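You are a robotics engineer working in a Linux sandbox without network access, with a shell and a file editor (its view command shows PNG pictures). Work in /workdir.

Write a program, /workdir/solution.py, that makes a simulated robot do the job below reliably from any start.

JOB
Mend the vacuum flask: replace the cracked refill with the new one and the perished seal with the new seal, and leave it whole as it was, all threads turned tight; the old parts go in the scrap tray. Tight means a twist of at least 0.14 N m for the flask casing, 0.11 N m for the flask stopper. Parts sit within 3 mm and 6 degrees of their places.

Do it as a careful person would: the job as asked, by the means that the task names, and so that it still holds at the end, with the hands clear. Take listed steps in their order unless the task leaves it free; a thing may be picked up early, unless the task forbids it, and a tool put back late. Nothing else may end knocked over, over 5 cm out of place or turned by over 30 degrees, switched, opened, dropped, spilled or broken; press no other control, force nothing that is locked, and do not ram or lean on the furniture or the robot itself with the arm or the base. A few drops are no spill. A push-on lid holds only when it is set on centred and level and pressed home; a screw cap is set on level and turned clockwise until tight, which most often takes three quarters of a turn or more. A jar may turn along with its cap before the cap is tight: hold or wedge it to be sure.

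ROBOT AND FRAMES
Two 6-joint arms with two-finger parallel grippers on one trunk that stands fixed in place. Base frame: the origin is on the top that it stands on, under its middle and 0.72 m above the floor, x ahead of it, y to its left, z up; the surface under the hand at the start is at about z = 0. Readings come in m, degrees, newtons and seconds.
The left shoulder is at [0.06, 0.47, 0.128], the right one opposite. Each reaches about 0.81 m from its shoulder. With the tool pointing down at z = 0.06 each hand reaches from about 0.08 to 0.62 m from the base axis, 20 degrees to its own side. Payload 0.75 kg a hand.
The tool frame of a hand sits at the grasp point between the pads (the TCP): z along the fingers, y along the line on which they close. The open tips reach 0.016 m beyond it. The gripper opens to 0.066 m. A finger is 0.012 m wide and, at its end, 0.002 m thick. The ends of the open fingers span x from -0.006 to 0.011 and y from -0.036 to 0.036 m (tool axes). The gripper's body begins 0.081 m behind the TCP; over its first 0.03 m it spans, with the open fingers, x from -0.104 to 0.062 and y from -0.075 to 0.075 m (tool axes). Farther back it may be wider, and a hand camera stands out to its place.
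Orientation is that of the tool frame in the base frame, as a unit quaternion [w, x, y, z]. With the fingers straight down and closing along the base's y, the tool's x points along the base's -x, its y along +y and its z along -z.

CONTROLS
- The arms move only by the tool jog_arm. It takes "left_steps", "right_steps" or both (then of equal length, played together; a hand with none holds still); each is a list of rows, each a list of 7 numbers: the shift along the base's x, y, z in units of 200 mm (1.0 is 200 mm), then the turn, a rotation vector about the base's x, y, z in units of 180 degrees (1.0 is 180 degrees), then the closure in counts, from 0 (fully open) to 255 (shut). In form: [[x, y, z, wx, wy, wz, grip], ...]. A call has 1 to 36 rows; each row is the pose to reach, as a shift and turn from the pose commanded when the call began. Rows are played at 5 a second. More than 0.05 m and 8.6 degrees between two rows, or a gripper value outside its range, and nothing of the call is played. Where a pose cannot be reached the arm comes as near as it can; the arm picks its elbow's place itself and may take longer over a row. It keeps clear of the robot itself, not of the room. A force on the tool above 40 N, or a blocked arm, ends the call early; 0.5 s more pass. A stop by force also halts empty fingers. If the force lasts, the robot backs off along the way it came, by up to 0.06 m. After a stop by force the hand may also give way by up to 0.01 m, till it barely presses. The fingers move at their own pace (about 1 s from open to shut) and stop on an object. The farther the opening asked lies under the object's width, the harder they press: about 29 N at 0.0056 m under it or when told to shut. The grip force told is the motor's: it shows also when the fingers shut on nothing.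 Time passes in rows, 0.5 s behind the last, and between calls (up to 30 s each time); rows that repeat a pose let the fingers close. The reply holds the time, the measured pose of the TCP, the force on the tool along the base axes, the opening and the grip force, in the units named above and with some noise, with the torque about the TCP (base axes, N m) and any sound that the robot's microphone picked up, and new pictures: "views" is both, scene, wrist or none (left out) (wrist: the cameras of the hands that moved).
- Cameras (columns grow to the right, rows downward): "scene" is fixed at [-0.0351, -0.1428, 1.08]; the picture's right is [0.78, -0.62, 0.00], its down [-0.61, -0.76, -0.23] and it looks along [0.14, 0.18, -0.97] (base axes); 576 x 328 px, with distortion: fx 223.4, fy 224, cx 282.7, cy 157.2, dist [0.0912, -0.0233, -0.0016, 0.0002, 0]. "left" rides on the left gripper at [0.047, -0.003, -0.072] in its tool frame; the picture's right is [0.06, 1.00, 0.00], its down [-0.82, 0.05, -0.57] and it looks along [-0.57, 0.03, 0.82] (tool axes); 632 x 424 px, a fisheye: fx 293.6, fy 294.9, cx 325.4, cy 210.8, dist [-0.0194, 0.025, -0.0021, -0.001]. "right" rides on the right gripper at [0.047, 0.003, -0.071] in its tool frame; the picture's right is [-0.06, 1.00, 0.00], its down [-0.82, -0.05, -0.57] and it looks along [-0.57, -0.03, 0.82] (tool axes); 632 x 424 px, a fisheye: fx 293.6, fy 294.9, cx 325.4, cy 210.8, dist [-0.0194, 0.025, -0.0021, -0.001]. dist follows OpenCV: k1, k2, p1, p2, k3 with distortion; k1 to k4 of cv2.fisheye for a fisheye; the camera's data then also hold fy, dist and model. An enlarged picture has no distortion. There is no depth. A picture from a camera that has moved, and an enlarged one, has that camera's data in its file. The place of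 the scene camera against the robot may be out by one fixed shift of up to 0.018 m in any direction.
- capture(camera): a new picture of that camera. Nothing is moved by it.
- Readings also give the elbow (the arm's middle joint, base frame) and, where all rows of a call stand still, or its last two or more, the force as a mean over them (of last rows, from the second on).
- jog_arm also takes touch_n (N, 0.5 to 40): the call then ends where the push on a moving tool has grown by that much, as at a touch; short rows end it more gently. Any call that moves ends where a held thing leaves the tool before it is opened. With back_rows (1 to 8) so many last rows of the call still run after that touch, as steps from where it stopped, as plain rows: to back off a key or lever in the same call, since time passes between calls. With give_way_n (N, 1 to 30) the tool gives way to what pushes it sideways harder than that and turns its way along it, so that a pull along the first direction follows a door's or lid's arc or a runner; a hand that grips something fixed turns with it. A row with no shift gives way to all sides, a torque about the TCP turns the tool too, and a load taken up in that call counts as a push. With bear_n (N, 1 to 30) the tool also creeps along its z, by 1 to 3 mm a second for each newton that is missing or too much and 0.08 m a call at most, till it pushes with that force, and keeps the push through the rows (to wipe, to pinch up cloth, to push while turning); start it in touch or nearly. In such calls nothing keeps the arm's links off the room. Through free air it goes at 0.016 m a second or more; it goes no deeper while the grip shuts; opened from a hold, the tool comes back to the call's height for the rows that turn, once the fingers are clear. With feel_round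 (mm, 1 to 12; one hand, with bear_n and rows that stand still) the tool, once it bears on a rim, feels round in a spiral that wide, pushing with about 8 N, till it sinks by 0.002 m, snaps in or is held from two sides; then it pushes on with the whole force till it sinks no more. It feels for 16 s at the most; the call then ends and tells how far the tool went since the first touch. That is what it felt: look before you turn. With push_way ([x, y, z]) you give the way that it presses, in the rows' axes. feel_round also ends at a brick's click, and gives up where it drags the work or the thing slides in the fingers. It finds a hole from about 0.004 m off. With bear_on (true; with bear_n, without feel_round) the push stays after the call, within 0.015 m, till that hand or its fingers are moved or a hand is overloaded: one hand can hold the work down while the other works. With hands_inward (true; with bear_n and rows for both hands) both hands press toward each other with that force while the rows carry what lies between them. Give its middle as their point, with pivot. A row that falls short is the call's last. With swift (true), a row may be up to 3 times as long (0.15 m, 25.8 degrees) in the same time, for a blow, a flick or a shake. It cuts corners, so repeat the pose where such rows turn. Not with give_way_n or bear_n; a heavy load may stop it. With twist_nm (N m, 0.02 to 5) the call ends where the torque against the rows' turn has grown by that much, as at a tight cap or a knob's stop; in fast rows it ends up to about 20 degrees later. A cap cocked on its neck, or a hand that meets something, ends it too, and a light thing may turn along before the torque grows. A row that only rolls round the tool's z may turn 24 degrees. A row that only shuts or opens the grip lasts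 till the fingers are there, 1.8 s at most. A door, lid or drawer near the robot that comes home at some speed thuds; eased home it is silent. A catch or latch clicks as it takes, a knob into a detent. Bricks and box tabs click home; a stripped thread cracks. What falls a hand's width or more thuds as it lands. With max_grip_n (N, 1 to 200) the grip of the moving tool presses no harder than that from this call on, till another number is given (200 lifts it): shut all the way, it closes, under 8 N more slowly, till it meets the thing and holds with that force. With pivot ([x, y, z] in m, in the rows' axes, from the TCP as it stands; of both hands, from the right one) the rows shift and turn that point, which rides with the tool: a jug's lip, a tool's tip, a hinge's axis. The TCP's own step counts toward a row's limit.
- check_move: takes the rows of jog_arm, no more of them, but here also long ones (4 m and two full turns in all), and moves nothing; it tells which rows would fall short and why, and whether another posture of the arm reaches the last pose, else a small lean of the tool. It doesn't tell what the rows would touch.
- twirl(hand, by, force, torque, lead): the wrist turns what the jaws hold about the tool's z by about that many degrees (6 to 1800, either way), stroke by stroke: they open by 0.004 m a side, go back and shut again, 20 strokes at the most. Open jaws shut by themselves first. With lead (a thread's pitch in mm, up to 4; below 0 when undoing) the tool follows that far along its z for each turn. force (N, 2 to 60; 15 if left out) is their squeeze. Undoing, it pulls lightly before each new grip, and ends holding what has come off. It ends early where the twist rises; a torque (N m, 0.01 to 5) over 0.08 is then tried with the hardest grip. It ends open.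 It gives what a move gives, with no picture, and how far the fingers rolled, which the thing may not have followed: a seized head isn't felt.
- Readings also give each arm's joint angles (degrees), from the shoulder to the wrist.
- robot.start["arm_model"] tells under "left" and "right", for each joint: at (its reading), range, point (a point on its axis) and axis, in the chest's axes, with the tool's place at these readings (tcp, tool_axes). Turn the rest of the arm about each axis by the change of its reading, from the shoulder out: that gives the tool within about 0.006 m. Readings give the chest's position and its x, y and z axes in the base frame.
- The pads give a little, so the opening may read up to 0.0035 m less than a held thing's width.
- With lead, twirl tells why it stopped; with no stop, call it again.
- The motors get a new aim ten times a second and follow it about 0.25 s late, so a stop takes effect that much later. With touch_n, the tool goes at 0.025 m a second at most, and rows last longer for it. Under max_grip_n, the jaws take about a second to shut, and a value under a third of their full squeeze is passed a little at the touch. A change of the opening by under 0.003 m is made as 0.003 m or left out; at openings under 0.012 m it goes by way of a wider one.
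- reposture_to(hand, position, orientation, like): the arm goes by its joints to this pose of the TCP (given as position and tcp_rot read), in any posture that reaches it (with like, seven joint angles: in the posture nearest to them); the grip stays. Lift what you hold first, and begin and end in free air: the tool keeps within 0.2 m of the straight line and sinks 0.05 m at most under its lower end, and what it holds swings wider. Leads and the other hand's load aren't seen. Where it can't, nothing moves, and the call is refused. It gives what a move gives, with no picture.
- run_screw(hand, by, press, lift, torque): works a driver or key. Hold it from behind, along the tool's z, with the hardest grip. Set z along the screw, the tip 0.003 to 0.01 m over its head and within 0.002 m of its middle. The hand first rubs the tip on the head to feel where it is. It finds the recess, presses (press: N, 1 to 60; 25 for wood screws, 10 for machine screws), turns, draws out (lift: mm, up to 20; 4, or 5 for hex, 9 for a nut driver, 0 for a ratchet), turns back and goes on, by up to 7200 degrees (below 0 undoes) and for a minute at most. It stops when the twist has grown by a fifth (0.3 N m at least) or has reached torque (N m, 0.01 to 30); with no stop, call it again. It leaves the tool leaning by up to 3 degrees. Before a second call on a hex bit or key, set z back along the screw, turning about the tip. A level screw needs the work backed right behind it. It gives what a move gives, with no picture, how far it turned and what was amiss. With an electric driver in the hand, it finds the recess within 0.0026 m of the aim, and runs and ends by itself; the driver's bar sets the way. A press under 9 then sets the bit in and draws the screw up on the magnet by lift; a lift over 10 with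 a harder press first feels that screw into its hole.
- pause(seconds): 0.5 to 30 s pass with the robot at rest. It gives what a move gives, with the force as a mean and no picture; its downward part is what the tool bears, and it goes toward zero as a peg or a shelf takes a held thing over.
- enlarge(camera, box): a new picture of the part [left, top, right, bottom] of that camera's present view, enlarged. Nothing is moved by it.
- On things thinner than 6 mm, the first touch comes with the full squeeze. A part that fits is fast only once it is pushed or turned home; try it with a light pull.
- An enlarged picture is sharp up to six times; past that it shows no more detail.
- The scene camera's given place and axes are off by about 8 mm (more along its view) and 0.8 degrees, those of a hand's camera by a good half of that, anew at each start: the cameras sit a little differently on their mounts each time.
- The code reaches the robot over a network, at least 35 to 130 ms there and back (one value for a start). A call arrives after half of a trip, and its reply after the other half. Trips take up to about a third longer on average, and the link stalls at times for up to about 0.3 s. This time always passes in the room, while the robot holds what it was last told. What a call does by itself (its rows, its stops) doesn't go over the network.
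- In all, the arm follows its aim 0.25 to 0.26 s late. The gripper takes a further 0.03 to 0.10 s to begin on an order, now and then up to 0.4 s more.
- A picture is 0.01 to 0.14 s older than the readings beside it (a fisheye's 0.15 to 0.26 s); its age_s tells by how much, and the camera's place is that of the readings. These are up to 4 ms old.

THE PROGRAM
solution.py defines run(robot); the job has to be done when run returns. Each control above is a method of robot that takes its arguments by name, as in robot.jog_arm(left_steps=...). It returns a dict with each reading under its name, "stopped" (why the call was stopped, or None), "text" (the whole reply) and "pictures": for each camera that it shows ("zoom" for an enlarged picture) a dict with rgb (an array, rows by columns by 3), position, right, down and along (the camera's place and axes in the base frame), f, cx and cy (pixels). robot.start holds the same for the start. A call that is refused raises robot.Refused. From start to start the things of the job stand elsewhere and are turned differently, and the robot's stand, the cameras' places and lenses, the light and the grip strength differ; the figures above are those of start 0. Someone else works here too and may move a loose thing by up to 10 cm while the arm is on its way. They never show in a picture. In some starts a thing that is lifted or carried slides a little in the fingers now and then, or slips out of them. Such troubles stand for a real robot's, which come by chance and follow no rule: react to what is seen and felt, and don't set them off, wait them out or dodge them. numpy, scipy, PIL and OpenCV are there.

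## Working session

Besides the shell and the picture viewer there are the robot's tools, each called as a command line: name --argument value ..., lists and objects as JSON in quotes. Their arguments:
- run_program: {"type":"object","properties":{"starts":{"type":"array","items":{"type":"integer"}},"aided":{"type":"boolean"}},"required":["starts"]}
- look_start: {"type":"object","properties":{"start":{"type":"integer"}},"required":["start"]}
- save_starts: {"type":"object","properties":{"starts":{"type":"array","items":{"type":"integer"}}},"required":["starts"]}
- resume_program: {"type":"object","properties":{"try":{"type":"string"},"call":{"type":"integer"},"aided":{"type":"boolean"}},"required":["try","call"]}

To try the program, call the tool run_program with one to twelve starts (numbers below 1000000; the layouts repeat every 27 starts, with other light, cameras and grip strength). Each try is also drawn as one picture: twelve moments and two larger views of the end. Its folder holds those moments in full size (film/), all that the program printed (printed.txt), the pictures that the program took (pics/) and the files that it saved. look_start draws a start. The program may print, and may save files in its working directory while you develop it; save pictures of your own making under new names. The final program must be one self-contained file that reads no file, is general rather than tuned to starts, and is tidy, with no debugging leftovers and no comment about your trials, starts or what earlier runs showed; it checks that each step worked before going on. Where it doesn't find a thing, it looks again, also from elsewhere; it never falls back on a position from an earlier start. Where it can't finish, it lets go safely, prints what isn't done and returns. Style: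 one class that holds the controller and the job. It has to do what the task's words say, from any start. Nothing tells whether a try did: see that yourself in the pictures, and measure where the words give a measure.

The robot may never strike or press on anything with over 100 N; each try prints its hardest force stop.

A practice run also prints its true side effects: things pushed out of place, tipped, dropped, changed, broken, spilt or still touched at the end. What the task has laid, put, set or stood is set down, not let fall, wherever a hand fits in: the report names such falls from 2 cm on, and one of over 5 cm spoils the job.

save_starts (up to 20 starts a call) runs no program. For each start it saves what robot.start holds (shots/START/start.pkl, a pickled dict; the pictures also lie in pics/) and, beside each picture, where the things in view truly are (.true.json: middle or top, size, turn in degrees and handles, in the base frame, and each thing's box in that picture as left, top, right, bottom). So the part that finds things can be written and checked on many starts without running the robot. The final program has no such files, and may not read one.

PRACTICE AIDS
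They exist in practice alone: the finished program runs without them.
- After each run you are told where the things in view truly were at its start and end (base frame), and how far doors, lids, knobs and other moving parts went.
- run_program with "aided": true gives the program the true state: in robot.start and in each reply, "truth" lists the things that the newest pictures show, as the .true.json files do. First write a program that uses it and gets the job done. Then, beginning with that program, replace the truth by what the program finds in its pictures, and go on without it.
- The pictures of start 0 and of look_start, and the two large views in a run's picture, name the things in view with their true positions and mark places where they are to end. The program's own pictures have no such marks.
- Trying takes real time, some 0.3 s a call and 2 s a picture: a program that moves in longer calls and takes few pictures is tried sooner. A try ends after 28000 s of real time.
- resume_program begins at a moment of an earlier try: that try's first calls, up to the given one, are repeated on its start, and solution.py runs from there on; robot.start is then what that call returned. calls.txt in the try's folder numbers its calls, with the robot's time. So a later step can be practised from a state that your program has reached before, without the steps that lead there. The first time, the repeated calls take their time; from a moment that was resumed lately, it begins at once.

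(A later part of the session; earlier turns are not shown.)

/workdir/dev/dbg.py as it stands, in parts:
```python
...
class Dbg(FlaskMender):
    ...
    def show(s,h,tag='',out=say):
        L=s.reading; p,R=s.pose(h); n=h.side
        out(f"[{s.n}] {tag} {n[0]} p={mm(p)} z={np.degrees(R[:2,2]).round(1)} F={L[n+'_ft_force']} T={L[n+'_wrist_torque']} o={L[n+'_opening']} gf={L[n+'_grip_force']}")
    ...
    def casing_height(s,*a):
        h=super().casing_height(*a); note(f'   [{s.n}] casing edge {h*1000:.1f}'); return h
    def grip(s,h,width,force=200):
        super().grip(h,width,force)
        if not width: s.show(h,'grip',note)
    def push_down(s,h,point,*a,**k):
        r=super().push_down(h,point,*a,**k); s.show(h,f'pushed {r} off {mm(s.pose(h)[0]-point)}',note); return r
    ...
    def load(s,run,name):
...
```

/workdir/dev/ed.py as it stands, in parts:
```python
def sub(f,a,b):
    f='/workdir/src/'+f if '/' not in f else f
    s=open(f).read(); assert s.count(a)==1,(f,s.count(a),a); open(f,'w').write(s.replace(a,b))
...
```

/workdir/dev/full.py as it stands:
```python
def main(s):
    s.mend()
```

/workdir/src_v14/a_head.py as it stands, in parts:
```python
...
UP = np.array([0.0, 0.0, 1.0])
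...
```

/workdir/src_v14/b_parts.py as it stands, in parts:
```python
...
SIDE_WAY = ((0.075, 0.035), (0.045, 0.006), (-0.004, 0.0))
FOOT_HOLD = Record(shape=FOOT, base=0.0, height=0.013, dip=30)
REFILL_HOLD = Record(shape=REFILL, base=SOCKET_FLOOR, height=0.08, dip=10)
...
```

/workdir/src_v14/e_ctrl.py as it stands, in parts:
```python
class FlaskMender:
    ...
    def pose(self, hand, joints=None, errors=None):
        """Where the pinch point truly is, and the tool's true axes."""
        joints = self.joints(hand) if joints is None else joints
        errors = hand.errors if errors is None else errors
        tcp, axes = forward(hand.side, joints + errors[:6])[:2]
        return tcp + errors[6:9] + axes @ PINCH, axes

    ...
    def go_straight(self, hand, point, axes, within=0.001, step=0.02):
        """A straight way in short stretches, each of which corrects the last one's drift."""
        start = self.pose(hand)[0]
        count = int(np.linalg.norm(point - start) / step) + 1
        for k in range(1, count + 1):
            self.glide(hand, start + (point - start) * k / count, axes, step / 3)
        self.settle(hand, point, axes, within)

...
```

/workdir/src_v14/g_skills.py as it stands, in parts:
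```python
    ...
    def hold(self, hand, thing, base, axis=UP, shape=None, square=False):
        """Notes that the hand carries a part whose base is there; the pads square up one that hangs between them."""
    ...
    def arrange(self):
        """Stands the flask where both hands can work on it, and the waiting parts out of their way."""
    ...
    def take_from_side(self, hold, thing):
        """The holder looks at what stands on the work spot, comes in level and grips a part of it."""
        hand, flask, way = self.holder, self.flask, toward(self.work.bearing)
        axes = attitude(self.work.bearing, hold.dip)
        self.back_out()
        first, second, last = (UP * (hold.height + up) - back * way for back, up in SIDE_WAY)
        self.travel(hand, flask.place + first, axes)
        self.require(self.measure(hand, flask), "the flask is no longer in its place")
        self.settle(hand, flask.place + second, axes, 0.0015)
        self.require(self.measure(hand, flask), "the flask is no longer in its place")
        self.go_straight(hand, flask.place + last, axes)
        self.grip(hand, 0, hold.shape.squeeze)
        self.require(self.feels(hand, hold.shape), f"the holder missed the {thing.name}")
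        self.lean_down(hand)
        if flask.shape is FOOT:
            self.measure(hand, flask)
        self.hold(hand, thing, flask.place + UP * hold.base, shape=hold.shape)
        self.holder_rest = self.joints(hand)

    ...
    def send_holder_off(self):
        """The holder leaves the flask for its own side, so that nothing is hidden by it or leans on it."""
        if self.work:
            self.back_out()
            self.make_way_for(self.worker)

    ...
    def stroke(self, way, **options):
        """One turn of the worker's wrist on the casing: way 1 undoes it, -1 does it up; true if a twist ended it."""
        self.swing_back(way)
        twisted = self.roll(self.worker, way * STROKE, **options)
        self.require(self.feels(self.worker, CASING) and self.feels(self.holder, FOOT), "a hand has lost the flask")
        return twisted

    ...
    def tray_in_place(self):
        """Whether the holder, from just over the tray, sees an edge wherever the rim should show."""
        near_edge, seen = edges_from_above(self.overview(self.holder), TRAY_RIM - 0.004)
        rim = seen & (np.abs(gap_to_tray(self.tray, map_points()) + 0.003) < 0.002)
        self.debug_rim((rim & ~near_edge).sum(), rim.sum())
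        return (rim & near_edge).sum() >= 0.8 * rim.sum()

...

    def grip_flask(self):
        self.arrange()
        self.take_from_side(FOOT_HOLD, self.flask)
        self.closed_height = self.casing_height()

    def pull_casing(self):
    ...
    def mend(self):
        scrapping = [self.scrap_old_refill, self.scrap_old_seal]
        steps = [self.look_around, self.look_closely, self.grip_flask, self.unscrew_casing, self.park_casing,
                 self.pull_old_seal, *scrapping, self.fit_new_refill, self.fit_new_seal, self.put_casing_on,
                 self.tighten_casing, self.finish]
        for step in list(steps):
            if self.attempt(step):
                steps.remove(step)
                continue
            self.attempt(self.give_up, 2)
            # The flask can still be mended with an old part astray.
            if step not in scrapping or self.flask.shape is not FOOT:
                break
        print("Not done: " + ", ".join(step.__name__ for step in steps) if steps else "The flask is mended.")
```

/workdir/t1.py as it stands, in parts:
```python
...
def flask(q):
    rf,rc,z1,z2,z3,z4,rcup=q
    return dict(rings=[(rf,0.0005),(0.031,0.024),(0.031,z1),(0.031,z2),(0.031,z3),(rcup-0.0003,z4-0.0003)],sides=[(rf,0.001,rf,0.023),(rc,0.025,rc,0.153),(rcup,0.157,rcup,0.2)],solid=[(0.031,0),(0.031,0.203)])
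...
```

View /workdir/runs/094_start483/pics/133_zoom.png

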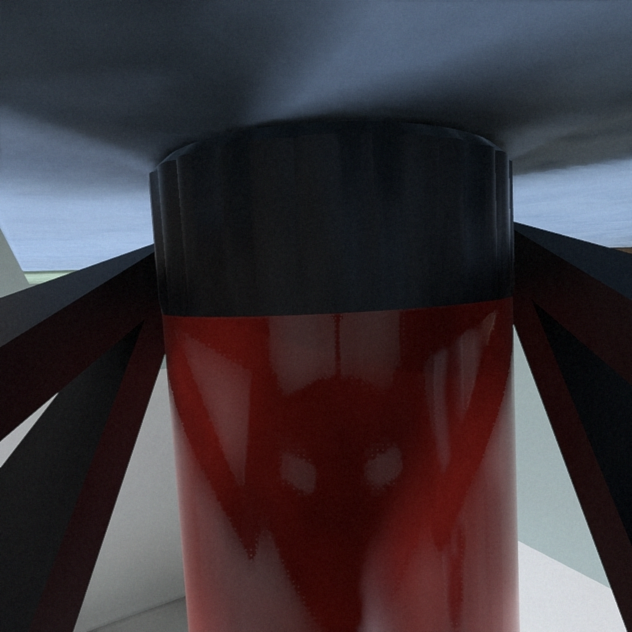

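```bash
cd /workdir; sed -n 120,170p dev/dbg.py; cat dev/m.sh dev/final.sh dev/ed.py
cat > /tmp/e.py <<'E'
from ed import *
sub(G,'''        self.go_straight(hand, flask.place + last, axes)
        self.grip(hand, 0, hold.shape.squeeze)
''','''        self.go_straight(hand, flask.place + last, axes)
        # Fingers that stay high on the foot would clamp the casing too.
        if self.pose(hand)[0][2] > hold.height + 0.0015:
            self.push_down(hand, flask.place + last + 0.0005 * UP, axes, step=0.002)
        self.grip(hand, 0, hold.shape.squeeze)
''')
sub(G,'''    def grip_flask(self):
        self.arrange()
        self.take_from_side(FOOT_HOLD, self.flask)
        self.closed_height = self.casing_height()
''','''    def loosen_casing(self):
        """The holder takes the foot, anew with each try, and the worker gives the casing its first turn."""
        self.send_holder_off()
        self.arrange()
        self.take_from_side(FOOT_HOLD, self.flask)
        self.closed_height = self.closed_height or self.casing_height()
        self.stroke(1, twist_nm=2.0)
''')
sub(G,'self.look_closely, self.grip_flask, self.unscrew_casing, self.park_casing,','self.look_closely, self.loosen_casing, self.unscrew_casing, self.park_casing,')
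sub(B,'height=0.013, dip=30','height=0.012, dip=30')
sub(G,"return (rim & near_edge).sum() >= 0.8 * rim.sum()","return (rim & ~near_edge).sum() < 0.2 * rim.sum() + 10")
E
cd dev; python3 -c "exec(open('/tmp/e.py').read())"; cd ..; grep -h "rim missing" runs/0[89]*/out.txt | awk '{print $4, $6}' | sort -n | tail -30 | tr '\n' ';'
```

```text
            if step.__name__==s.skip: s.skip=()
            return True
        r=super().attempt(step,*a)
        if r: s.save(step.__name__); s.tr('flask','refill','seal',out=note)
        if step.__name__==UNTIL: raise KeyboardInterrupt
        return r
    def dump(s): pickle.dump(dict(log=s.log,fits=s.fits),open('log.pkl','wb')); say('| '+', '.join(getattr(s,'marks',[])),'| calls',s.n,'t',s.reading['time_s'])
def plain(v): return {k:(x.side if k=='hand' else None if k=='load' else x) for k,x in vars(v).items()}
MAXTROUBLE=4; UNTIL=None
def run(robot):
    s=Dbg(robot)
    try: main(s)
    except KeyboardInterrupt: pass
    except Exception: say(traceback.format_exc()[-900:])
    s.dump()
FAULTS=[]
def with_faults(s):
    """FAULTS: list of dict(name, when(s,hand,base), mode)"""
    orig=s.play
    def play(hand,poses,closure=None,**o):
        f=next((f for f in FAULTS if hand.load and hand.load.thing.name==f['name']),None)
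        if f and closure is None and len(poses):
            q=s.joints(hand)
            for k,(p,a) in enumerate(poses):
                j=inverse(hand.side,p,a,q[3]); pt,ax=s.pose(hand,j); base=pt+ax@hand.load.base
                if f['when'](s,hand,base):
                    FAULTS.remove(f); tcp,axes=s.read_pose(hand); part=[x for pair in zip([(tcp,axes),*poses[:k+3]],poses[:k+3]) for x in poses_between(*pair,0.048,0.145)][-36:]
                    w=closure_for(min(WIDEST,s.opening(hand)+0.012))
                    rows=[[*((p-tcp)/0.2).tolist(),*(turn_between(axes,a)/np.pi).tolist(),SHUT if i<len(part)-3 else w] for i,(p,a) in enumerate(part)]
                    s.call('jog_arm',**{hand.side+'_steps':rows},views='none'); s.call('pause',seconds=1.0); orig(hand,[s.read_pose(hand)],SHUT)
                    say(f'   [{s.n}] FAULT dropped {f["name"]} at',mm(base)); s.call('capture',camera='scene'); s.tr(f['name'].split()[-1],'cup')
                    raise RuntimeError('the held thing left the tool')
        return orig(hand,poses,closure,**o)
    s.play=play

def knock(s,h,t,bearing,far=0.075):
    ax=attitude(bearing_of(t.place-SHOULDER[h.side])); p=t.place+UP*(t.shape.height-0.025)-toward(bearing)*(t.shape.radius+0.03)
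    s.grip(h,0); s.travel(h,p+0.07*UP,ax); s.glide(h,p,ax); s.nudge(h,toward(bearing)*(0.03+far),step=0.01); s.nudge(h,0.08*UP); s.grip(h,WIDEST); s.call('capture',camera='scene'); say(f'[{s.n}] knocked'); s.tr(t.name.split()[-1],'cup')
#!/bin/bash
cd /workdir; cat src/*.py dev/dbg.py "$@" > solution.py; python3 -m pyflakes solution.py 2>/dev/null; python3 -c "import ast;ast.parse(open('/workdir/solution.py').read())"
#!/bin/bash
cd /workdir
{ cat src/*.py | grep -v '^ *self\.debug_'; printf '\n\ndef run(robot):\n    FlaskMender(robot).mend()\n'; } > ${1:-solution.py}
python3 -c "import ast;ast.parse(open('${1:-solution.py}').read())"; python3 -m pyflakes ${1:-solution.py} 2>/dev/null; python3 -m pycodestyle --max-line-length=120 ${1:-solution.py} 2>/dev/null
def sub(f,a,b):
    f='/workdir/src/'+f if '/' not in f else f
    s=open(f).read(); assert s.count(a)==1,(f,s.count(a),a); open(f,'w').write(s.replace(a,b))
def cut(f,start,end,new):
    f='/workdir/src/'+f if '/' not in f else f
    s=open(f).read(); i=s.index(start); j=s.index(end,i+1) if end else len(s); open(f,'w').write(s[:i]+new+s[j:])
A,B,C,D,E,F,G='a_head.py b_parts.py c_geom.py d_map.py e_ctrl.py f_plan.py g_skills.py'.split()
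8 68;8 89;9 198;9 74;11 122;13 108;15 70;16 60;19 76;20 87;24 199;27 229;28 229;30 163;31 157;32 198;42 95;44 75;44 94;46 218;55 145;55 204;76 104;92 158;93 158;93 192;99 189;123 144;124 156;136 150;
```

```bash
cd /workdir; grep -B2 -A3 "rim missing \(46 of 218\|55 of 204\|32 of 198\|31 of 157\|30 of 163\)" runs/0[89]*/out.txt | cut -c1-150
cat > dev/t_lo.py <<'E'
UNTIL='loosen_casing'
class Dbg2(Dbg):
    def loosen_casing(s):
        if not hasattr(s,'once'):
            s.once=1; return s.stroke(1,twist_nm=2.0)
        super().loosen_casing(); s.show(s.holder,'holder'); s.show(s.worker,'worker')
Dbg=Dbg2
def main(s):
    s.load('094_start483','grip_flask'); s.n=112; s.skip='look_closely'
    s.mend()
E
dev/m.sh dev/t_lo.py
```

```text
runs/090_start463/out.txt-   [333] route left gap 2 to [  5. 351. 320.]
runs/090_start463/out.txt-tray belief shifted
runs/090_start463/out.txt:   [438] rim missing 46 of 218
runs/090_start463/out.txt->> Looking for the scrap tray.
runs/090_start463/out.txt-| scrap_old_refi 377, scrap_old_seal 483 | calls 483 t 683.0
--
runs/091_start456/out.txt->> Looking for the scrap tray.
runs/091_start456/out.txt-tray belief shifted
runs/091_start456/out.txt:   [399] rim missing 55 of 204
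runs/091_start456/out.txt->> Looking for the scrap tray.
runs/091_start456/out.txt-| scrap_old_refi 377, scrap_old_seal 444 | calls 444 t 610.6
--
runs/092_start469/out.txt-   [358] travel ended off [ 1.  4. -7.  0.  6.  1.] at [ 24. -26.  90.   2. 120. -67.]
runs/092_start469/out.txt:   [369] rim missing 30 of 163
runs/092_start469/out.txt->> Looking for the scrap tray.
runs/092_start469/out.txt:   [382] rim missing 31 of 157
runs/092_start469/out.txt->> Looking for the scrap tray.
runs/092_start469/out.txt->> scrap_old_refill: the cracked refill has slipped from the fingers
runs/092_start469/out.txt-   [403] at lower_in_tray < <genexpr> < lay_in_tray < scrap_old_refill
--
runs/092_start475/out.txt-   [296] route right gap 2 to [  99.7 -125.1  131.6]
runs/092_start475/out.txt-   [385] route left gap 0 to [141.3 160.5  77.3]
runs/092_start475/out.txt:   [453] rim missing 32 of 198
runs/092_start475/out.txt->> Looking for the scrap tray.
runs/092_start475/out.txt-   [466] rim missing 24 of 199
runs/092_start475/out.txt->> Looking for the scrap tray.
```

resume_program --try "094_start483" --call 112 --aided true

```text
start 483: the program ran to its end; ended at 272 s after 81 calls; force stops 0; side effects: vac foot is still touched; vac casing is still touched; picture: runs/095_start483/film.png
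truly, at the start (base frame, m): flask foot middle [0.119, 0.019, 0.018], turned 73.0 degrees; new refill middle [0.2, 0.045, 0.073], turned 100.0 degrees; new seal middle [0.039, 0.2, 0.006], turned 68.0 degrees; flask casing middle [0.119, 0.019, 0.103], turned 73.0 degrees; flask cup middle [0.119, 0.019, 0.179], turned 73.0 degrees; scrap tray top [0.139, -0.221, 0.004], turned 127.0 degrees; scrap tray middle [0.139, -0.221, 0.015], turned 127.0 degrees
truly, at the end (base frame, m): flask foot middle [0.265, 0.162, 0.019], turned 133.0 degrees; new refill middle [0.2, 0.045, 0.073], turned 100.0 degrees; new seal middle [0.039, 0.2, 0.006], turned 68.0 degrees; flask casing middle [0.263, 0.159, 0.105], turned -153.0 degrees; flask cup middle [0.262, 0.157, 0.181], turned -153.0 degrees; scrap tray top [0.139, -0.221, 0.004], turned 127.0 degrees; scrap tray middle [0.139, -0.221, 0.015], turned 127.0 degrees
loosen_casing: a hand has lost the flask
```

```bash
cd /workdir; cat runs/095_start483/out.txt | cut -c1-200; cat > /tmp/e.py <<'E'
from ed import *
sub(G,"return (rim & ~near_edge).sum() < 0.2 * rim.sum() + 10","return (rim & ~near_edge).sum() < max(0.2 * rim.sum(), 25)")
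E
cd dev; python3 -c "exec(open('/tmp/e.py').read())"; cd ..; awk 'length>120' src/*.py; dev/m.sh dev/full.py; cp -r src src_v15
```

```text
>> loosen_casing: a hand has lost the flask
   [133] at stroke < loosen_casing
[193] holder r p=[264.1 164.9  12.7] z=[-27.4  41.9] F=[-2.7, -2.2, 4.8] T=[0.31, -0.11, -0.03] o=0.0603 gf=32.7
[193] worker l p=[263.4 157.7 134.6] z=[0.7 2. ] F=[-1.8, 4.4, -2.6] T=[-0.38, 0.03, -0.05] o=0.0611 gf=33.0
| loosen_casing 193 | calls 193 t 271.8
```

run_program --starts '[502,503,504,505,506,507,508,509,510,511,512,513]' --aided true

```text
start 502: the program ran to its end; ended at 1007 s after 801 calls; force stops 0; side effects: none; picture: runs/096_start502/film.png
truly, at the start (base frame, m): flask foot middle [0.167, 0.01, 0.018], turned -32.0 degrees; new refill middle [0.149, -0.287, 0.073], turned 69.0 degrees; new seal middle [0.011, -0.101, 0.006], turned 132.0 degrees; flask casing middle [0.167, 0.01, 0.103], turned -32.0 degrees; flask cup middle [0.167, 0.01, 0.179], turned -32.0 degrees; scrap tray top [0.14, 0.177, 0.004], turned -99.0 degrees; leaflet middle [0.396, 0.365, 0.133], turned -86.0 degrees; scrap tray middle [0.14, 0.177, 0.015], turned -99.0 degrees; carton of flask cups middle [0.54, -0.5, 0.045], turned -85.0 degrees; mug middle [0.55, -0.27, 0.048], turned 110.0 degrees
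truly, at the end (base frame, m): flask foot middle [0.221, -0.123, 0.018], turned -46.0 degrees; new refill middle [0.221, -0.123, 0.085], turned 119.0 degrees; new seal middle [0.221, -0.123, 0.155], turned 105.0 degrees; flask casing middle [0.221, -0.123, 0.103], turned -28.0 degrees; flask cup middle [0.221, -0.123, 0.179], turned -28.0 degrees; cracked refill middle [0.142, 0.158, 0.028], turned -99.0 degrees; perished seal middle [0.147, 0.215, 0.01], turned -142.0 degrees; scrap tray top [0.141, 0.174, 0.004], turned -98.0 degrees; leaflet middle [0.396, 0.365, 0.133], turned -86.0 degrees; scrap tray middle [0.141, 0.174, 0.015], turned -98.0 degrees; carton of flask cups middle [0.54, -0.5, 0.045], turned -85.0 degrees
The casing is tight at 0.60 N m.
The flask is mended.

start 503: the program ran to its end; ended at 961 s after 777 calls; force stops 0; side effects: none; picture: runs/096_start503/film.png
truly, at the start (base frame, m): flask foot middle [0.053, -0.114, 0.018], turned -67.0 degrees; new refill middle [0.018, -0.256, 0.073], turned 46.0 degrees; new seal middle [0.31, -0.213, 0.006], turned -158.0 degrees; flask casing middle [0.053, -0.114, 0.103], turned -67.0 degrees; flask cup middle [0.053, -0.114, 0.179], turned -67.0 degrees; scrap tray top [0.12, 0.199, 0.004], turned -121.0 degrees; mug middle [0.55, -0.27, 0.048], turned 110.0 degrees; leaflet middle [0.443, 0.186, 0.133], turned -98.0 degrees; carton of flask cups middle [0.54, -0.5, 0.045], turned -85.0 degrees
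truly, at the end (base frame, m): flask foot middle [0.187, -0.13, 0.018], turned -89.0 degrees; new refill middle [0.187, -0.13, 0.085], turned 49.0 degrees; new seal middle [0.187, -0.13, 0.155], turned -51.0 degrees; flask casing middle [0.187, -0.13, 0.103], turned -55.0 degrees; flask cup middle [0.187, -0.13, 0.179], turned -55.0 degrees; cracked refill middle [0.114, 0.183, 0.028], turned 60.0 degrees; perished seal middle [0.139, 0.231, 0.01], turned 60.0 degrees; scrap tray top [0.12, 0.199, 0.004], turned -120.0 degrees; leaflet middle [0.443, 0.186, 0.133], turned -98.0 degrees; scrap tray middle [0.12, 0.199, 0.015], turned -120.0 degrees; carton of flask cups middle [0.54, -0.5, 0.045], turned -85.0 degrees
The casing is tight at 0.57 N m.
The flask is mended.

start 504: the program ran to its end; ended at 1057 s after 876 calls; force stops 0; side effects: none; picture: runs/096_start504/film.png
truly, at the start (base frame, m): flask foot middle [0.024, 0.216, 0.018], turned 137.0 degrees; new refill middle [0.132, 0.21, 0.073], turned 118.0 degrees; new seal middle [0.19, 0.381, 0.006], turned -68.0 degrees; flask casing middle [0.024, 0.216, 0.103], turned 137.0 degrees; flask cup middle [0.024, 0.216, 0.179], turned 137.0 degrees; scrap tray top [0.114, -0.222, 0.004], turned 101.0 degrees; scrap tray middle [0.114, -0.222, 0.015], turned 101.0 degrees
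truly, at the end (base frame, m): flask foot middle [0.219, 0.125, 0.018], turned 173.0 degrees; new refill middle [0.219, 0.125, 0.085], turned 102.0 degrees; new seal middle [0.219, 0.125, 0.155], turned -91.0 degrees; flask casing middle [0.219, 0.125, 0.103], turned -147.0 degrees; flask cup middle [0.219, 0.125, 0.179], turned -147.0 degrees; cracked refill middle [0.116, -0.238, 0.028], turned 101.0 degrees; perished seal middle [0.107, -0.187, 0.01], turned -149.0 degrees; scrap tray top [0.114, -0.221, 0.004], turned 101.0 degrees; scrap tray middle [0.114, -0.221, 0.015], turned 101.0 degrees
The casing is tight at 0.39 N m.
The flask is mended.

start 505: the program ran to its end; ended at 1050 s after 886 calls; force stops 0; side effects: none; picture: runs/096_start505/film.png
truly, at the start (base frame, m): flask foot middle [0.118, -0.031, 0.018], turned -107.0 degrees; new refill middle [0.212, -0.064, 0.073], turned 64.0 degrees; new seal middle [0.059, -0.116, 0.006], turned -112.0 degrees; flask casing middle [0.118, -0.031, 0.103], turned -107.0 degrees; flask cup middle [0.118, -0.031, 0.179], turned -107.0 degrees; scrap tray top [0.076, 0.212, 0.004], turned -87.0 degrees; leaflet middle [0.435, 0.118, 0.133], turned -80.0 degrees; carton of flask cups middle [0.54, -0.5, 0.045], turned -85.0 degrees; scrap tray middle [0.076, 0.212, 0.015], turned -87.0 degrees; mug middle [0.55, -0.27, 0.048], turned 110.0 degrees
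truly, at the end (base frame, m): flask foot middle [0.213, -0.195, 0.018], turned -133.0 degrees; new refill middle [0.213, -0.194, 0.085], turned 50.0 degrees; new seal middle [0.213, -0.194, 0.155], turned 178.0 degrees; flask casing middle [0.21, -0.31, 0.079], turned 161.0 degrees; flask cup middle [0.21, -0.31, 0.155], turned 161.0 degrees; cracked refill middle [0.085, 0.197, 0.028], turned 97.0 degrees; perished seal middle [0.079, 0.254, 0.01], turned 28.0 degrees; scrap tray top [0.076, 0.212, 0.004], turned -87.0 degrees; scrap tray middle [0.076, 0.212, 0.015], turned -87.0 degrees; leaflet middle [0.435, 0.118, 0.133], turned -80.0 degrees
fit_new_seal: the new seal doesn't go home
fit_new_seal: the new seal doesn't go home
fit_new_seal: the new seal doesn't go home
fit_new_seal: the new seal doesn't go home
Not done: fit_new_seal, put_casing_on, tighten_casing, finish

start 506: the program ran to its end; ended at 1045 s after 757 calls; force stops 0; side effects: none; picture: runs/096_start506/film.png
truly, at the start (base frame, m): flask foot middle [0.1, 0.137, 0.018], turned 79.0 degrees; new refill middle [0.016, 0.228, 0.073], turned -55.0 degrees; new seal middle [0.208, 0.229, 0.006], turned 34.0 degrees; flask casing middle [0.1, 0.137, 0.103], turned 79.0 degrees; flask cup middle [0.1, 0.137, 0.179], turned 79.0 degrees; scrap tray top [0.019, -0.228, 0.004], turned 51.0 degrees
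truly, at the end (base frame, m): flask foot middle [0.099, 0.14, 0.018], turned 71.0 degrees; new refill middle [0.098, 0.14, 0.085], turned -29.0 degrees; new seal middle [0.098, 0.14, 0.155], turned 34.0 degrees; flask casing middle [0.099, 0.14, 0.103], turned 9.0 degrees; flask cup middle [0.099, 0.14, 0.179], turned 9.0 degrees; cracked refill middle [0.031, -0.214, 0.028], turned -128.0 degrees; perished seal middle [0.0, -0.255, 0.01], turned 35.0 degrees; scrap tray top [0.019, -0.228, 0.004], turned 51.0 degrees; scrap tray middle [0.019, -0.228, 0.015], turned 51.0 degrees
Looking for the new refill.
Looking for the perished seal.
The casing is tight at 0.56 N m.
The flask is mended.

start 507: the program ran to its end; ended at 276 s after 205 calls; force stops 0; side effects: none; picture: runs/096_start507/film.png
truly, at the start (base frame, m): flask foot middle [0.251, 0.34, 0.018], turned 60.0 degrees; new refill middle [0.01, 0.286, 0.073], turned 22.0 degrees; new seal middle [0.127, 0.203, 0.006], turned 133.0 degrees; flask casing middle [0.251, 0.34, 0.103], turned 60.0 degrees; flask cup middle [0.251, 0.34, 0.179], turned 60.0 degrees; scrap tray top [0.078, -0.233, 0.004], turned 86.0 degrees
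truly, at the end (base frame, m): flask foot middle [0.238, 0.13, 0.018], turned 71.0 degrees; new refill middle [0.01, 0.286, 0.073], turned 22.0 degrees; new seal middle [0.127, 0.203, 0.006], turned 133.0 degrees; flask casing middle [0.238, 0.13, 0.103], turned 73.0 degrees; flask cup middle [0.238, 0.13, 0.179], turned 73.0 degrees; scrap tray top [0.078, -0.233, 0.004], turned 86.0 degrees; scrap tray middle [0.078, -0.233, 0.015], turned 86.0 degrees
unscrew_casing: a hand has lost the flask
unscrew_casing: the casing is no longer in its place
unscrew_casing: the casing is no longer in its place
unscrew_casing: the casing is no longer in its place
Not done: unscrew_casing, park_casing, pull_old_seal, scrap_old_refill, scrap_old_seal, fit_new_refill, fit_new_seal, put_casing_on, tighten_casing, finish

start 508: the program ran to its end; ended at 781 s after 611 calls; force stops 0; side effects: none; picture: runs/096_start508/film.png
truly, at the start (base frame, m): flask foot middle [0.184, 0.281, 0.018], turned 117.0 degrees; new refill middle [0.153, 0.139, 0.073], turned 79.0 degrees; new seal middle [0.25, -0.018, 0.006], turned 161.0 degrees; flask casing middle [0.184, 0.281, 0.103], turned 117.0 degrees; flask cup middle [0.184, 0.281, 0.179], turned 117.0 degrees; scrap tray top [0.134, -0.206, 0.004], turned 54.0 degrees; scrap tray middle [0.134, -0.206, 0.015], turned 54.0 degrees
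truly, at the end (base frame, m): flask foot middle [0.245, 0.249, 0.018], turned 123.0 degrees; new refill middle [0.246, 0.249, 0.085], turned 33.0 degrees; new seal middle [0.186, -0.038, 0.006], turned 159.0 degrees; flask casing middle [0.21, 0.368, 0.079], turned -170.0 degrees; flask cup middle [0.21, 0.368, 0.155], turned -170.0 degrees; cracked refill middle [0.143, -0.191, 0.027], turned 54.0 degrees; perished seal middle [0.111, -0.234, 0.01], turned -58.0 degrees; scrap tray top [0.134, -0.206, 0.004], turned 54.0 degrees; scrap tray middle [0.134, -0.206, 0.015], turned 54.0 degrees
Looking for the new seal.
fit_new_seal: the left hand has no free way
fit_new_seal: the left hand has no free way
fit_new_seal: the left hand has no free way
fit_new_seal: the left hand has no free way
Not done: fit_new_seal, put_casing_on, tighten_casing, finish

start 509: the program ran to its end; ended at 1082 s after 806 calls; force stops 0; side effects: none; picture: runs/096_start509/film.png
truly, at the start (base frame, m): flask foot middle [0.197, 0.159, 0.018], turned 57.0 degrees; new refill middle [0.141, 0.359, 0.073], turned -89.0 degrees; new seal middle [0.207, 0.437, 0.006], turned -174.0 degrees; flask casing middle [0.197, 0.159, 0.103], turned 57.0 degrees; flask cup middle [0.197, 0.159, 0.179], turned 57.0 degrees; scrap tray top [0.123, -0.169, 0.004], turned 86.0 degrees
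truly, at the end (base frame, m): flask foot middle [0.197, 0.161, 0.018], turned 56.0 degrees; new refill middle [0.198, 0.161, 0.085], turned 49.0 degrees; new seal middle [0.198, 0.16, 0.155], turned 140.0 degrees; flask casing middle [0.197, 0.161, 0.103], turned 105.0 degrees; flask cup middle [0.197, 0.161, 0.179], turned 105.0 degrees; cracked refill middle [0.121, -0.197, 0.027], turned -96.0 degrees; perished seal middle [0.125, -0.147, 0.01], turned -42.0 degrees; scrap tray top [0.123, -0.169, 0.004], turned 86.0 degrees; scrap tray middle [0.123, -0.169, 0.015], turned 86.0 degrees
fit_new_seal: the new seal doesn't go home
fit_new_seal: the new seal doesn't go home
The casing is tight at 0.55 N m.
The flask is mended.

start 510: the program ran to its end; ended at 958 s after 758 calls; force stops 0; side effects: none; picture: runs/096_start510/film.png
truly, at the start (base frame, m): flask foot middle [0.119, 0.019, 0.018], turned 73.0 degrees; new refill middle [0.2, 0.045, 0.073], turned 100.0 degrees; new seal middle [0.04, 0.2, 0.006], turned 68.0 degrees; flask casing middle [0.119, 0.019, 0.103], turned 73.0 degrees; flask cup middle [0.119, 0.019, 0.179], turned 73.0 degrees; scrap tray top [0.139, -0.221, 0.004], turned 126.0 degrees; scrap tray middle [0.139, -0.221, 0.015], turned 126.0 degrees
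truly, at the end (base frame, m): flask foot middle [0.265, 0.156, 0.018], turned 133.0 degrees; new refill middle [0.265, 0.155, 0.085], turned 175.0 degrees; new seal middle [0.265, 0.155, 0.155], turned 100.0 degrees; flask casing middle [0.265, 0.156, 0.103], turned 174.0 degrees; flask cup middle [0.265, 0.156, 0.179], turned 174.0 degrees; cracked refill middle [0.147, -0.244, 0.028], turned 125.0 degrees; perished seal middle [0.113, -0.196, 0.01], turned -26.0 degrees; scrap tray top [0.139, -0.221, 0.004], turned 126.0 degrees; scrap tray middle [0.139, -0.221, 0.015], turned 126.0 degrees
The casing is tight at 0.57 N m.
The flask is mended.

start 511: the program ran to its end; ended at 1039 s after 780 calls; force stops 0; side effects: none; picture: runs/096_start511/film.png
truly, at the start (base frame, m): flask foot middle [0.106, 0.041, 0.018], turned -106.0 degrees; new refill middle [0.01, -0.212, 0.073], turned -87.0 degrees; new seal middle [0.208, -0.288, 0.006], turned 116.0 degrees; flask casing middle [0.106, 0.041, 0.103], turned -106.0 degrees; flask cup middle [0.106, 0.041, 0.179], turned -106.0 degrees; scrap tray top [0.077, 0.259, 0.004], turned -93.0 degrees; leaflet middle [0.369, 0.32, 0.133], turned -81.0 degrees; carton of flask cups middle [0.54, -0.5, 0.045], turned -85.0 degrees; mug middle [0.55, -0.27, 0.048], turned 110.0 degrees
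truly, at the end (base frame, m): flask foot middle [0.191, -0.047, 0.018], turned -119.0 degrees; new refill middle [0.191, -0.047, 0.085], turned -85.0 degrees; new seal middle [0.191, -0.047, 0.155], turned 178.0 degrees; flask casing middle [0.191, -0.047, 0.103], turned -101.0 degrees; flask cup middle [0.191, -0.047, 0.179], turned -101.0 degrees; cracked refill middle [0.084, 0.286, 0.028], turned -102.0 degrees; perished seal middle [0.079, 0.234, 0.01], turned -48.0 degrees; scrap tray top [0.078, 0.258, 0.004], turned -93.0 degrees; leaflet middle [0.369, 0.32, 0.133], turned -81.0 degrees; scrap tray middle [0.078, 0.258, 0.015], turned -93.0 degrees
The casing is tight at 0.52 N m.
The flask is mended.

start 512: the program ran to its end; ended at 987 s after 772 calls; force stops 0; side effects: none; picture: runs/096_start512/film.png
truly, at the start (base frame, m): flask foot middle [0.12, -0.087, 0.018], turned -41.0 degrees; new refill middle [0.046, -0.239, 0.073], turned -75.0 degrees; new seal middle [-0.004, -0.168, 0.006], turned -165.0 degrees; flask casing middle [0.12, -0.087, 0.103], turned -41.0 degrees; flask cup middle [0.12, -0.087, 0.179], turned -41.0 degrees; scrap tray top [0.15, 0.188, 0.004], turned -68.0 degrees; leaflet middle [0.458, 0.014, 0.133], turned -92.0 degrees; mug middle [0.55, -0.37, 0.048], turned 110.0 degrees
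truly, at the end (base frame, m): flask foot middle [0.121, -0.086, 0.018], turned -34.0 degrees; new refill middle [0.122, -0.086, 0.085], turned -116.0 degrees; new seal middle [0.122, -0.085, 0.155], turned 129.0 degrees; flask casing middle [0.121, -0.086, 0.103], turned 0.0 degrees; flask cup middle [0.121, -0.086, 0.179], turned 0.0 degrees; cracked refill middle [0.143, 0.211, 0.027], turned -67.0 degrees; perished seal middle [0.162, 0.166, 0.01], turned -52.0 degrees; scrap tray top [0.15, 0.188, 0.004], turned -68.0 degrees; scrap tray middle [0.15, 0.188, 0.015], turned -68.0 degrees; mug middle [0.55, -0.37, 0.048], turned 110.0 degrees
The casing is tight at 0.55 N m.
The flask is mended.

start 513: the program ran to its end; ended at 1070 s after 827 calls; force stops 0; side effects: none; picture: runs/096_start513/film.png
truly, at the start (base frame, m): flask foot middle [0.109, -0.063, 0.018], turned -128.0 degrees; new refill middle [0.13, -0.18, 0.073], turned 154.0 degrees; new seal middle [-0.007, -0.247, 0.006], turned 104.0 degrees; flask casing middle [0.109, -0.063, 0.103], turned -128.0 degrees; flask cup middle [0.109, -0.063, 0.179], turned -128.0 degrees; scrap tray top [0.128, 0.215, 0.004], turned -118.0 degrees; leaflet middle [0.479, 0.143, 0.133], turned -79.0 degrees; scrap tray middle [0.128, 0.215, 0.015], turned -118.0 degrees; mug middle [0.55, -0.37, 0.048], turned 110.0 degrees
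truly, at the end (base frame, m): flask foot middle [0.251, -0.149, 0.018], turned -152.0 degrees; new refill middle [0.252, -0.149, 0.085], turned -175.0 degrees; new seal middle [0.252, -0.148, 0.155], turned 103.0 degrees; flask casing middle [0.251, -0.149, 0.103], turned -116.0 degrees; flask cup middle [0.251, -0.149, 0.179], turned -116.0 degrees; cracked refill middle [0.146, 0.234, 0.028], turned 62.0 degrees; perished seal middle [0.119, 0.184, 0.01], turned 44.0 degrees; scrap tray top [0.128, 0.215, 0.004], turned -118.0 degrees; scrap tray middle [0.128, 0.215, 0.015], turned -118.0 degrees; leaflet middle [0.479, 0.143, 0.133], turned -79.0 degrees
The casing is tight at 0.55 N m.
The flask is mended.
```

```bash
cd /workdir; for s in 505 507 508 509; do echo == $s; grep -v "stage new refill\|travel ended off\|REFUSED" runs/096_start$s/out.txt | cut -c1-220; done; for s in 505 509; do grep "proud\|on neck" runs/096_start$s/more.txt | tr -s ' ' | tr '\n' ';'; echo; done; for d in runs/09[2346]_start*; do grep "proud" $d/more.txt | awk '{printf "%s ",$3}'; echo -n "| "; done
```

```text
== 505
   [120] slid? REFILL best 0.66 0.81 1.44 off [  0.9  -0.1 -13.7] swing 1
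   [510] rim missing 17 of 184
      [572] surprise 27
>> fit_new_seal: the new seal doesn't go home
   [718] at fit_new_seal
>> fit_new_seal: the new seal doesn't go home
   [769] at fit_new_seal
>> fit_new_seal: the new seal doesn't go home
   [819] at fit_new_seal
>> fit_new_seal: the new seal doesn't go home
   [873] at fit_new_seal
>> Not done: fit_new_seal, put_casing_on, tighten_casing, finish
| look_around 40, look_closely 46, loosen_casing 178, unscrew_casing 295, park_casing 324, pull_old_seal 388, scrap_old_refi 447, scrap_old_seal 541, fit_new_refill 624, set_loads_down 882, give_up 886 | calls 886 t 1050
== 507
   [92] fit r FLASK 0.66 off [-3.9  2.9  3.3] tilt [-0.5  2.4]
   [97] fit r FLASK 0.63 off [1.  3.8 2.1] tilt [0.1 2. ]
   !! [140] jog_arm ["left hand out of reach, approached as far as the arm can: row 1 (row 1: the arm can't take that pose from this"]
>> unscrew_casing: a hand has lost the flask
   [146] at stroke < unscrew_casing
   [165] fit l CASING 0.44 off [ 1.6 -2.5 -0.5] tilt [-0.3 -0.1]
   [165] fit l CASING 0.49 off [ 2.9 -1.4  3.4] tilt [1.1 1.2]
>> unscrew_casing: the casing is no longer in its place
   [165] at reach_round < swing_back < stroke < unscrew_casing
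   [179] fit l CASING 0.58 off [ 2.2 -2.   1.7] tilt [-0.1 -0.3]
   [179] fit l CASING 0.51 off [ 1.8 -1.5  1.7] tilt [-2.3  3.1]
>> unscrew_casing: the casing is no longer in its place
   [179] at reach_round < swing_back < stroke < unscrew_casing
      [193] surprise 44
   [193] fit l CASING 0.47 off [ 5.3 -4.4  1. ] tilt [-0.4  1. ]
>> unscrew_casing: the casing is no longer in its place
   [193] at reach_round < swing_back < stroke < unscrew_casing
>> Not done: unscrew_casing, park_casing, pull_old_seal, scrap_old_refill, scrap_old_seal, fit_new_refill, fit_new_seal, put_casing_on, tighten_casing, finish
| look_around 40, look_closely 46, loosen_casing 137, set_loads_down 201, give_up 205 | calls 205 t 275.9
== 508
   ~~ [586] new seal moved [0.246, -0.019, 0.006] [0.186, -0.038, 0.006] tilt 0
   [587] fit l NEW_SEAL 0.00 off [-1.7 -4.3  3. ] tilt [-0.2  0.3]
   [587] fit l NEW_SEAL 0.00 off [ -4.1 -14.7   2. ] tilt [1.  1.4]
>> Looking for the new seal.
   [591] route left gap -26 to [193.7 -35.6  42. ]
>> fit_new_seal: the left hand has no free way
   [591] at travel < travel < find < fetch < fit_new_seal
   [594] route left gap -26 to [193.7 -35.6  42. ]
>> fit_new_seal: the left hand has no free way
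   [594] at travel < travel < find < fetch < fit_new_seal
   [597] route left gap -26 to [193.7 -35.6  42. ]
>> fit_new_seal: the left hand has no free way
   [597] at travel < travel < find < fetch < fit_new_seal
   [600] route left gap -26 to [193.7 -35.6  42. ]
>> fit_new_seal: the left hand has no free way
   [600] at travel < travel < find < fetch < fit_new_seal
>> Not done: fit_new_seal, put_casing_on, tighten_casing, finish
| look_around 40, look_closely 46, loosen_casing 169, unscrew_casing 288, park_casing 318, pull_old_seal 381, scrap_old_refi 446, scrap_old_seal 500, fit_new_refill 584, set_loads_down 607, give_up 611 | calls 611 t 780.
== 509
   [298] rim missing 7 of 111
   [452] route left gap 3 to [216.6 450.5  42. ]
>> fit_new_seal: the new seal doesn't go home
   [535] at fit_new_seal
>> fit_new_seal: the new seal doesn't go home
   [587] at fit_new_seal
>> The casing is tight at 0.55 N m.
>> The flask is mended.
| look_around 40, look_closely 46, loosen_casing 88, unscrew_casing 194, park_casing 224, pull_old_seal 286, scrap_old_refi 330, scrap_old_seal 383, fit_new_refill 452, fit_new_seal 624, put_casing_on 691, tighten_casing
 [656] on neck [-0.1 0.2 6.7] [-1.2 0.8]; [681] proud 1.7; [700] proud 1.7; [718] proud 1.5; [737] proud 1.7; [752] proud 2.1; [769] proud 1.3; [787] proud 1.5; [801] proud 1.8; [819] proud 1.6; [840] proud 1.7; [856] proud 1.7; [873] proud 1.6;
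 [482] on neck [-0.8 1.6 6.4] [ 0.9 -0.2]; [501] proud 2.3; [517] proud 1.3; [535] proud 1.5; [552] proud 1.5; [569] proud 1.3; [587] proud 1.7; [604] proud 1.4; [619] proud 1.2; [795] proud 0.1;
-0.1 -0.3 | 0.6 -0.2 | -0.1 0.2 | -0.6 -0.6 | 1.2 -0.1 | 1.0 0.0 | 4.0 0.4 1.6 | -0.5 -0.4 | 0.3 -0.7 | 0.6 0.2 | 1.1 0.0 | | -0.9 -0.0 | 1.0 -0.1 | 0.6 -0.4 | 1.1 0.0 | | 3.2 0.1 -0.6 | -0.0 -0.1 | 0.3 -0.1 | 1.2 -0.1 | -0.8 -0.0 | 0.4 -0.2 | 1.2 -0.7 | | -1.9 -0.1 | -0.9 0.0 | 3.1 0.5 -0.3 | 1.2 0.7 | 0.5 -0.3 | -0.3 -0.5 | 0.2 -0.0 | -0.2 -0.1 | 0.5 -0.2 | -0.3 -0.1 | 0.2 -0.5 | 0.1 -0.0 | 0.1 -0.4 | 2.7 1.2 0.2 | 1.7 1.7 1.5 1.7 2.1 1.3 1.5 1.8 1.6 1.7 1.7 1.6 | -1.0 0.1 | | | 2.3 1.3 1.5 1.5 1.3 1.7 1.4 1.2 0.1 | 1.7 0.4 0.0 | -4.3 -0.4 | 0.7 -0.2 | 2.1 0.6 -0.2 | 
```

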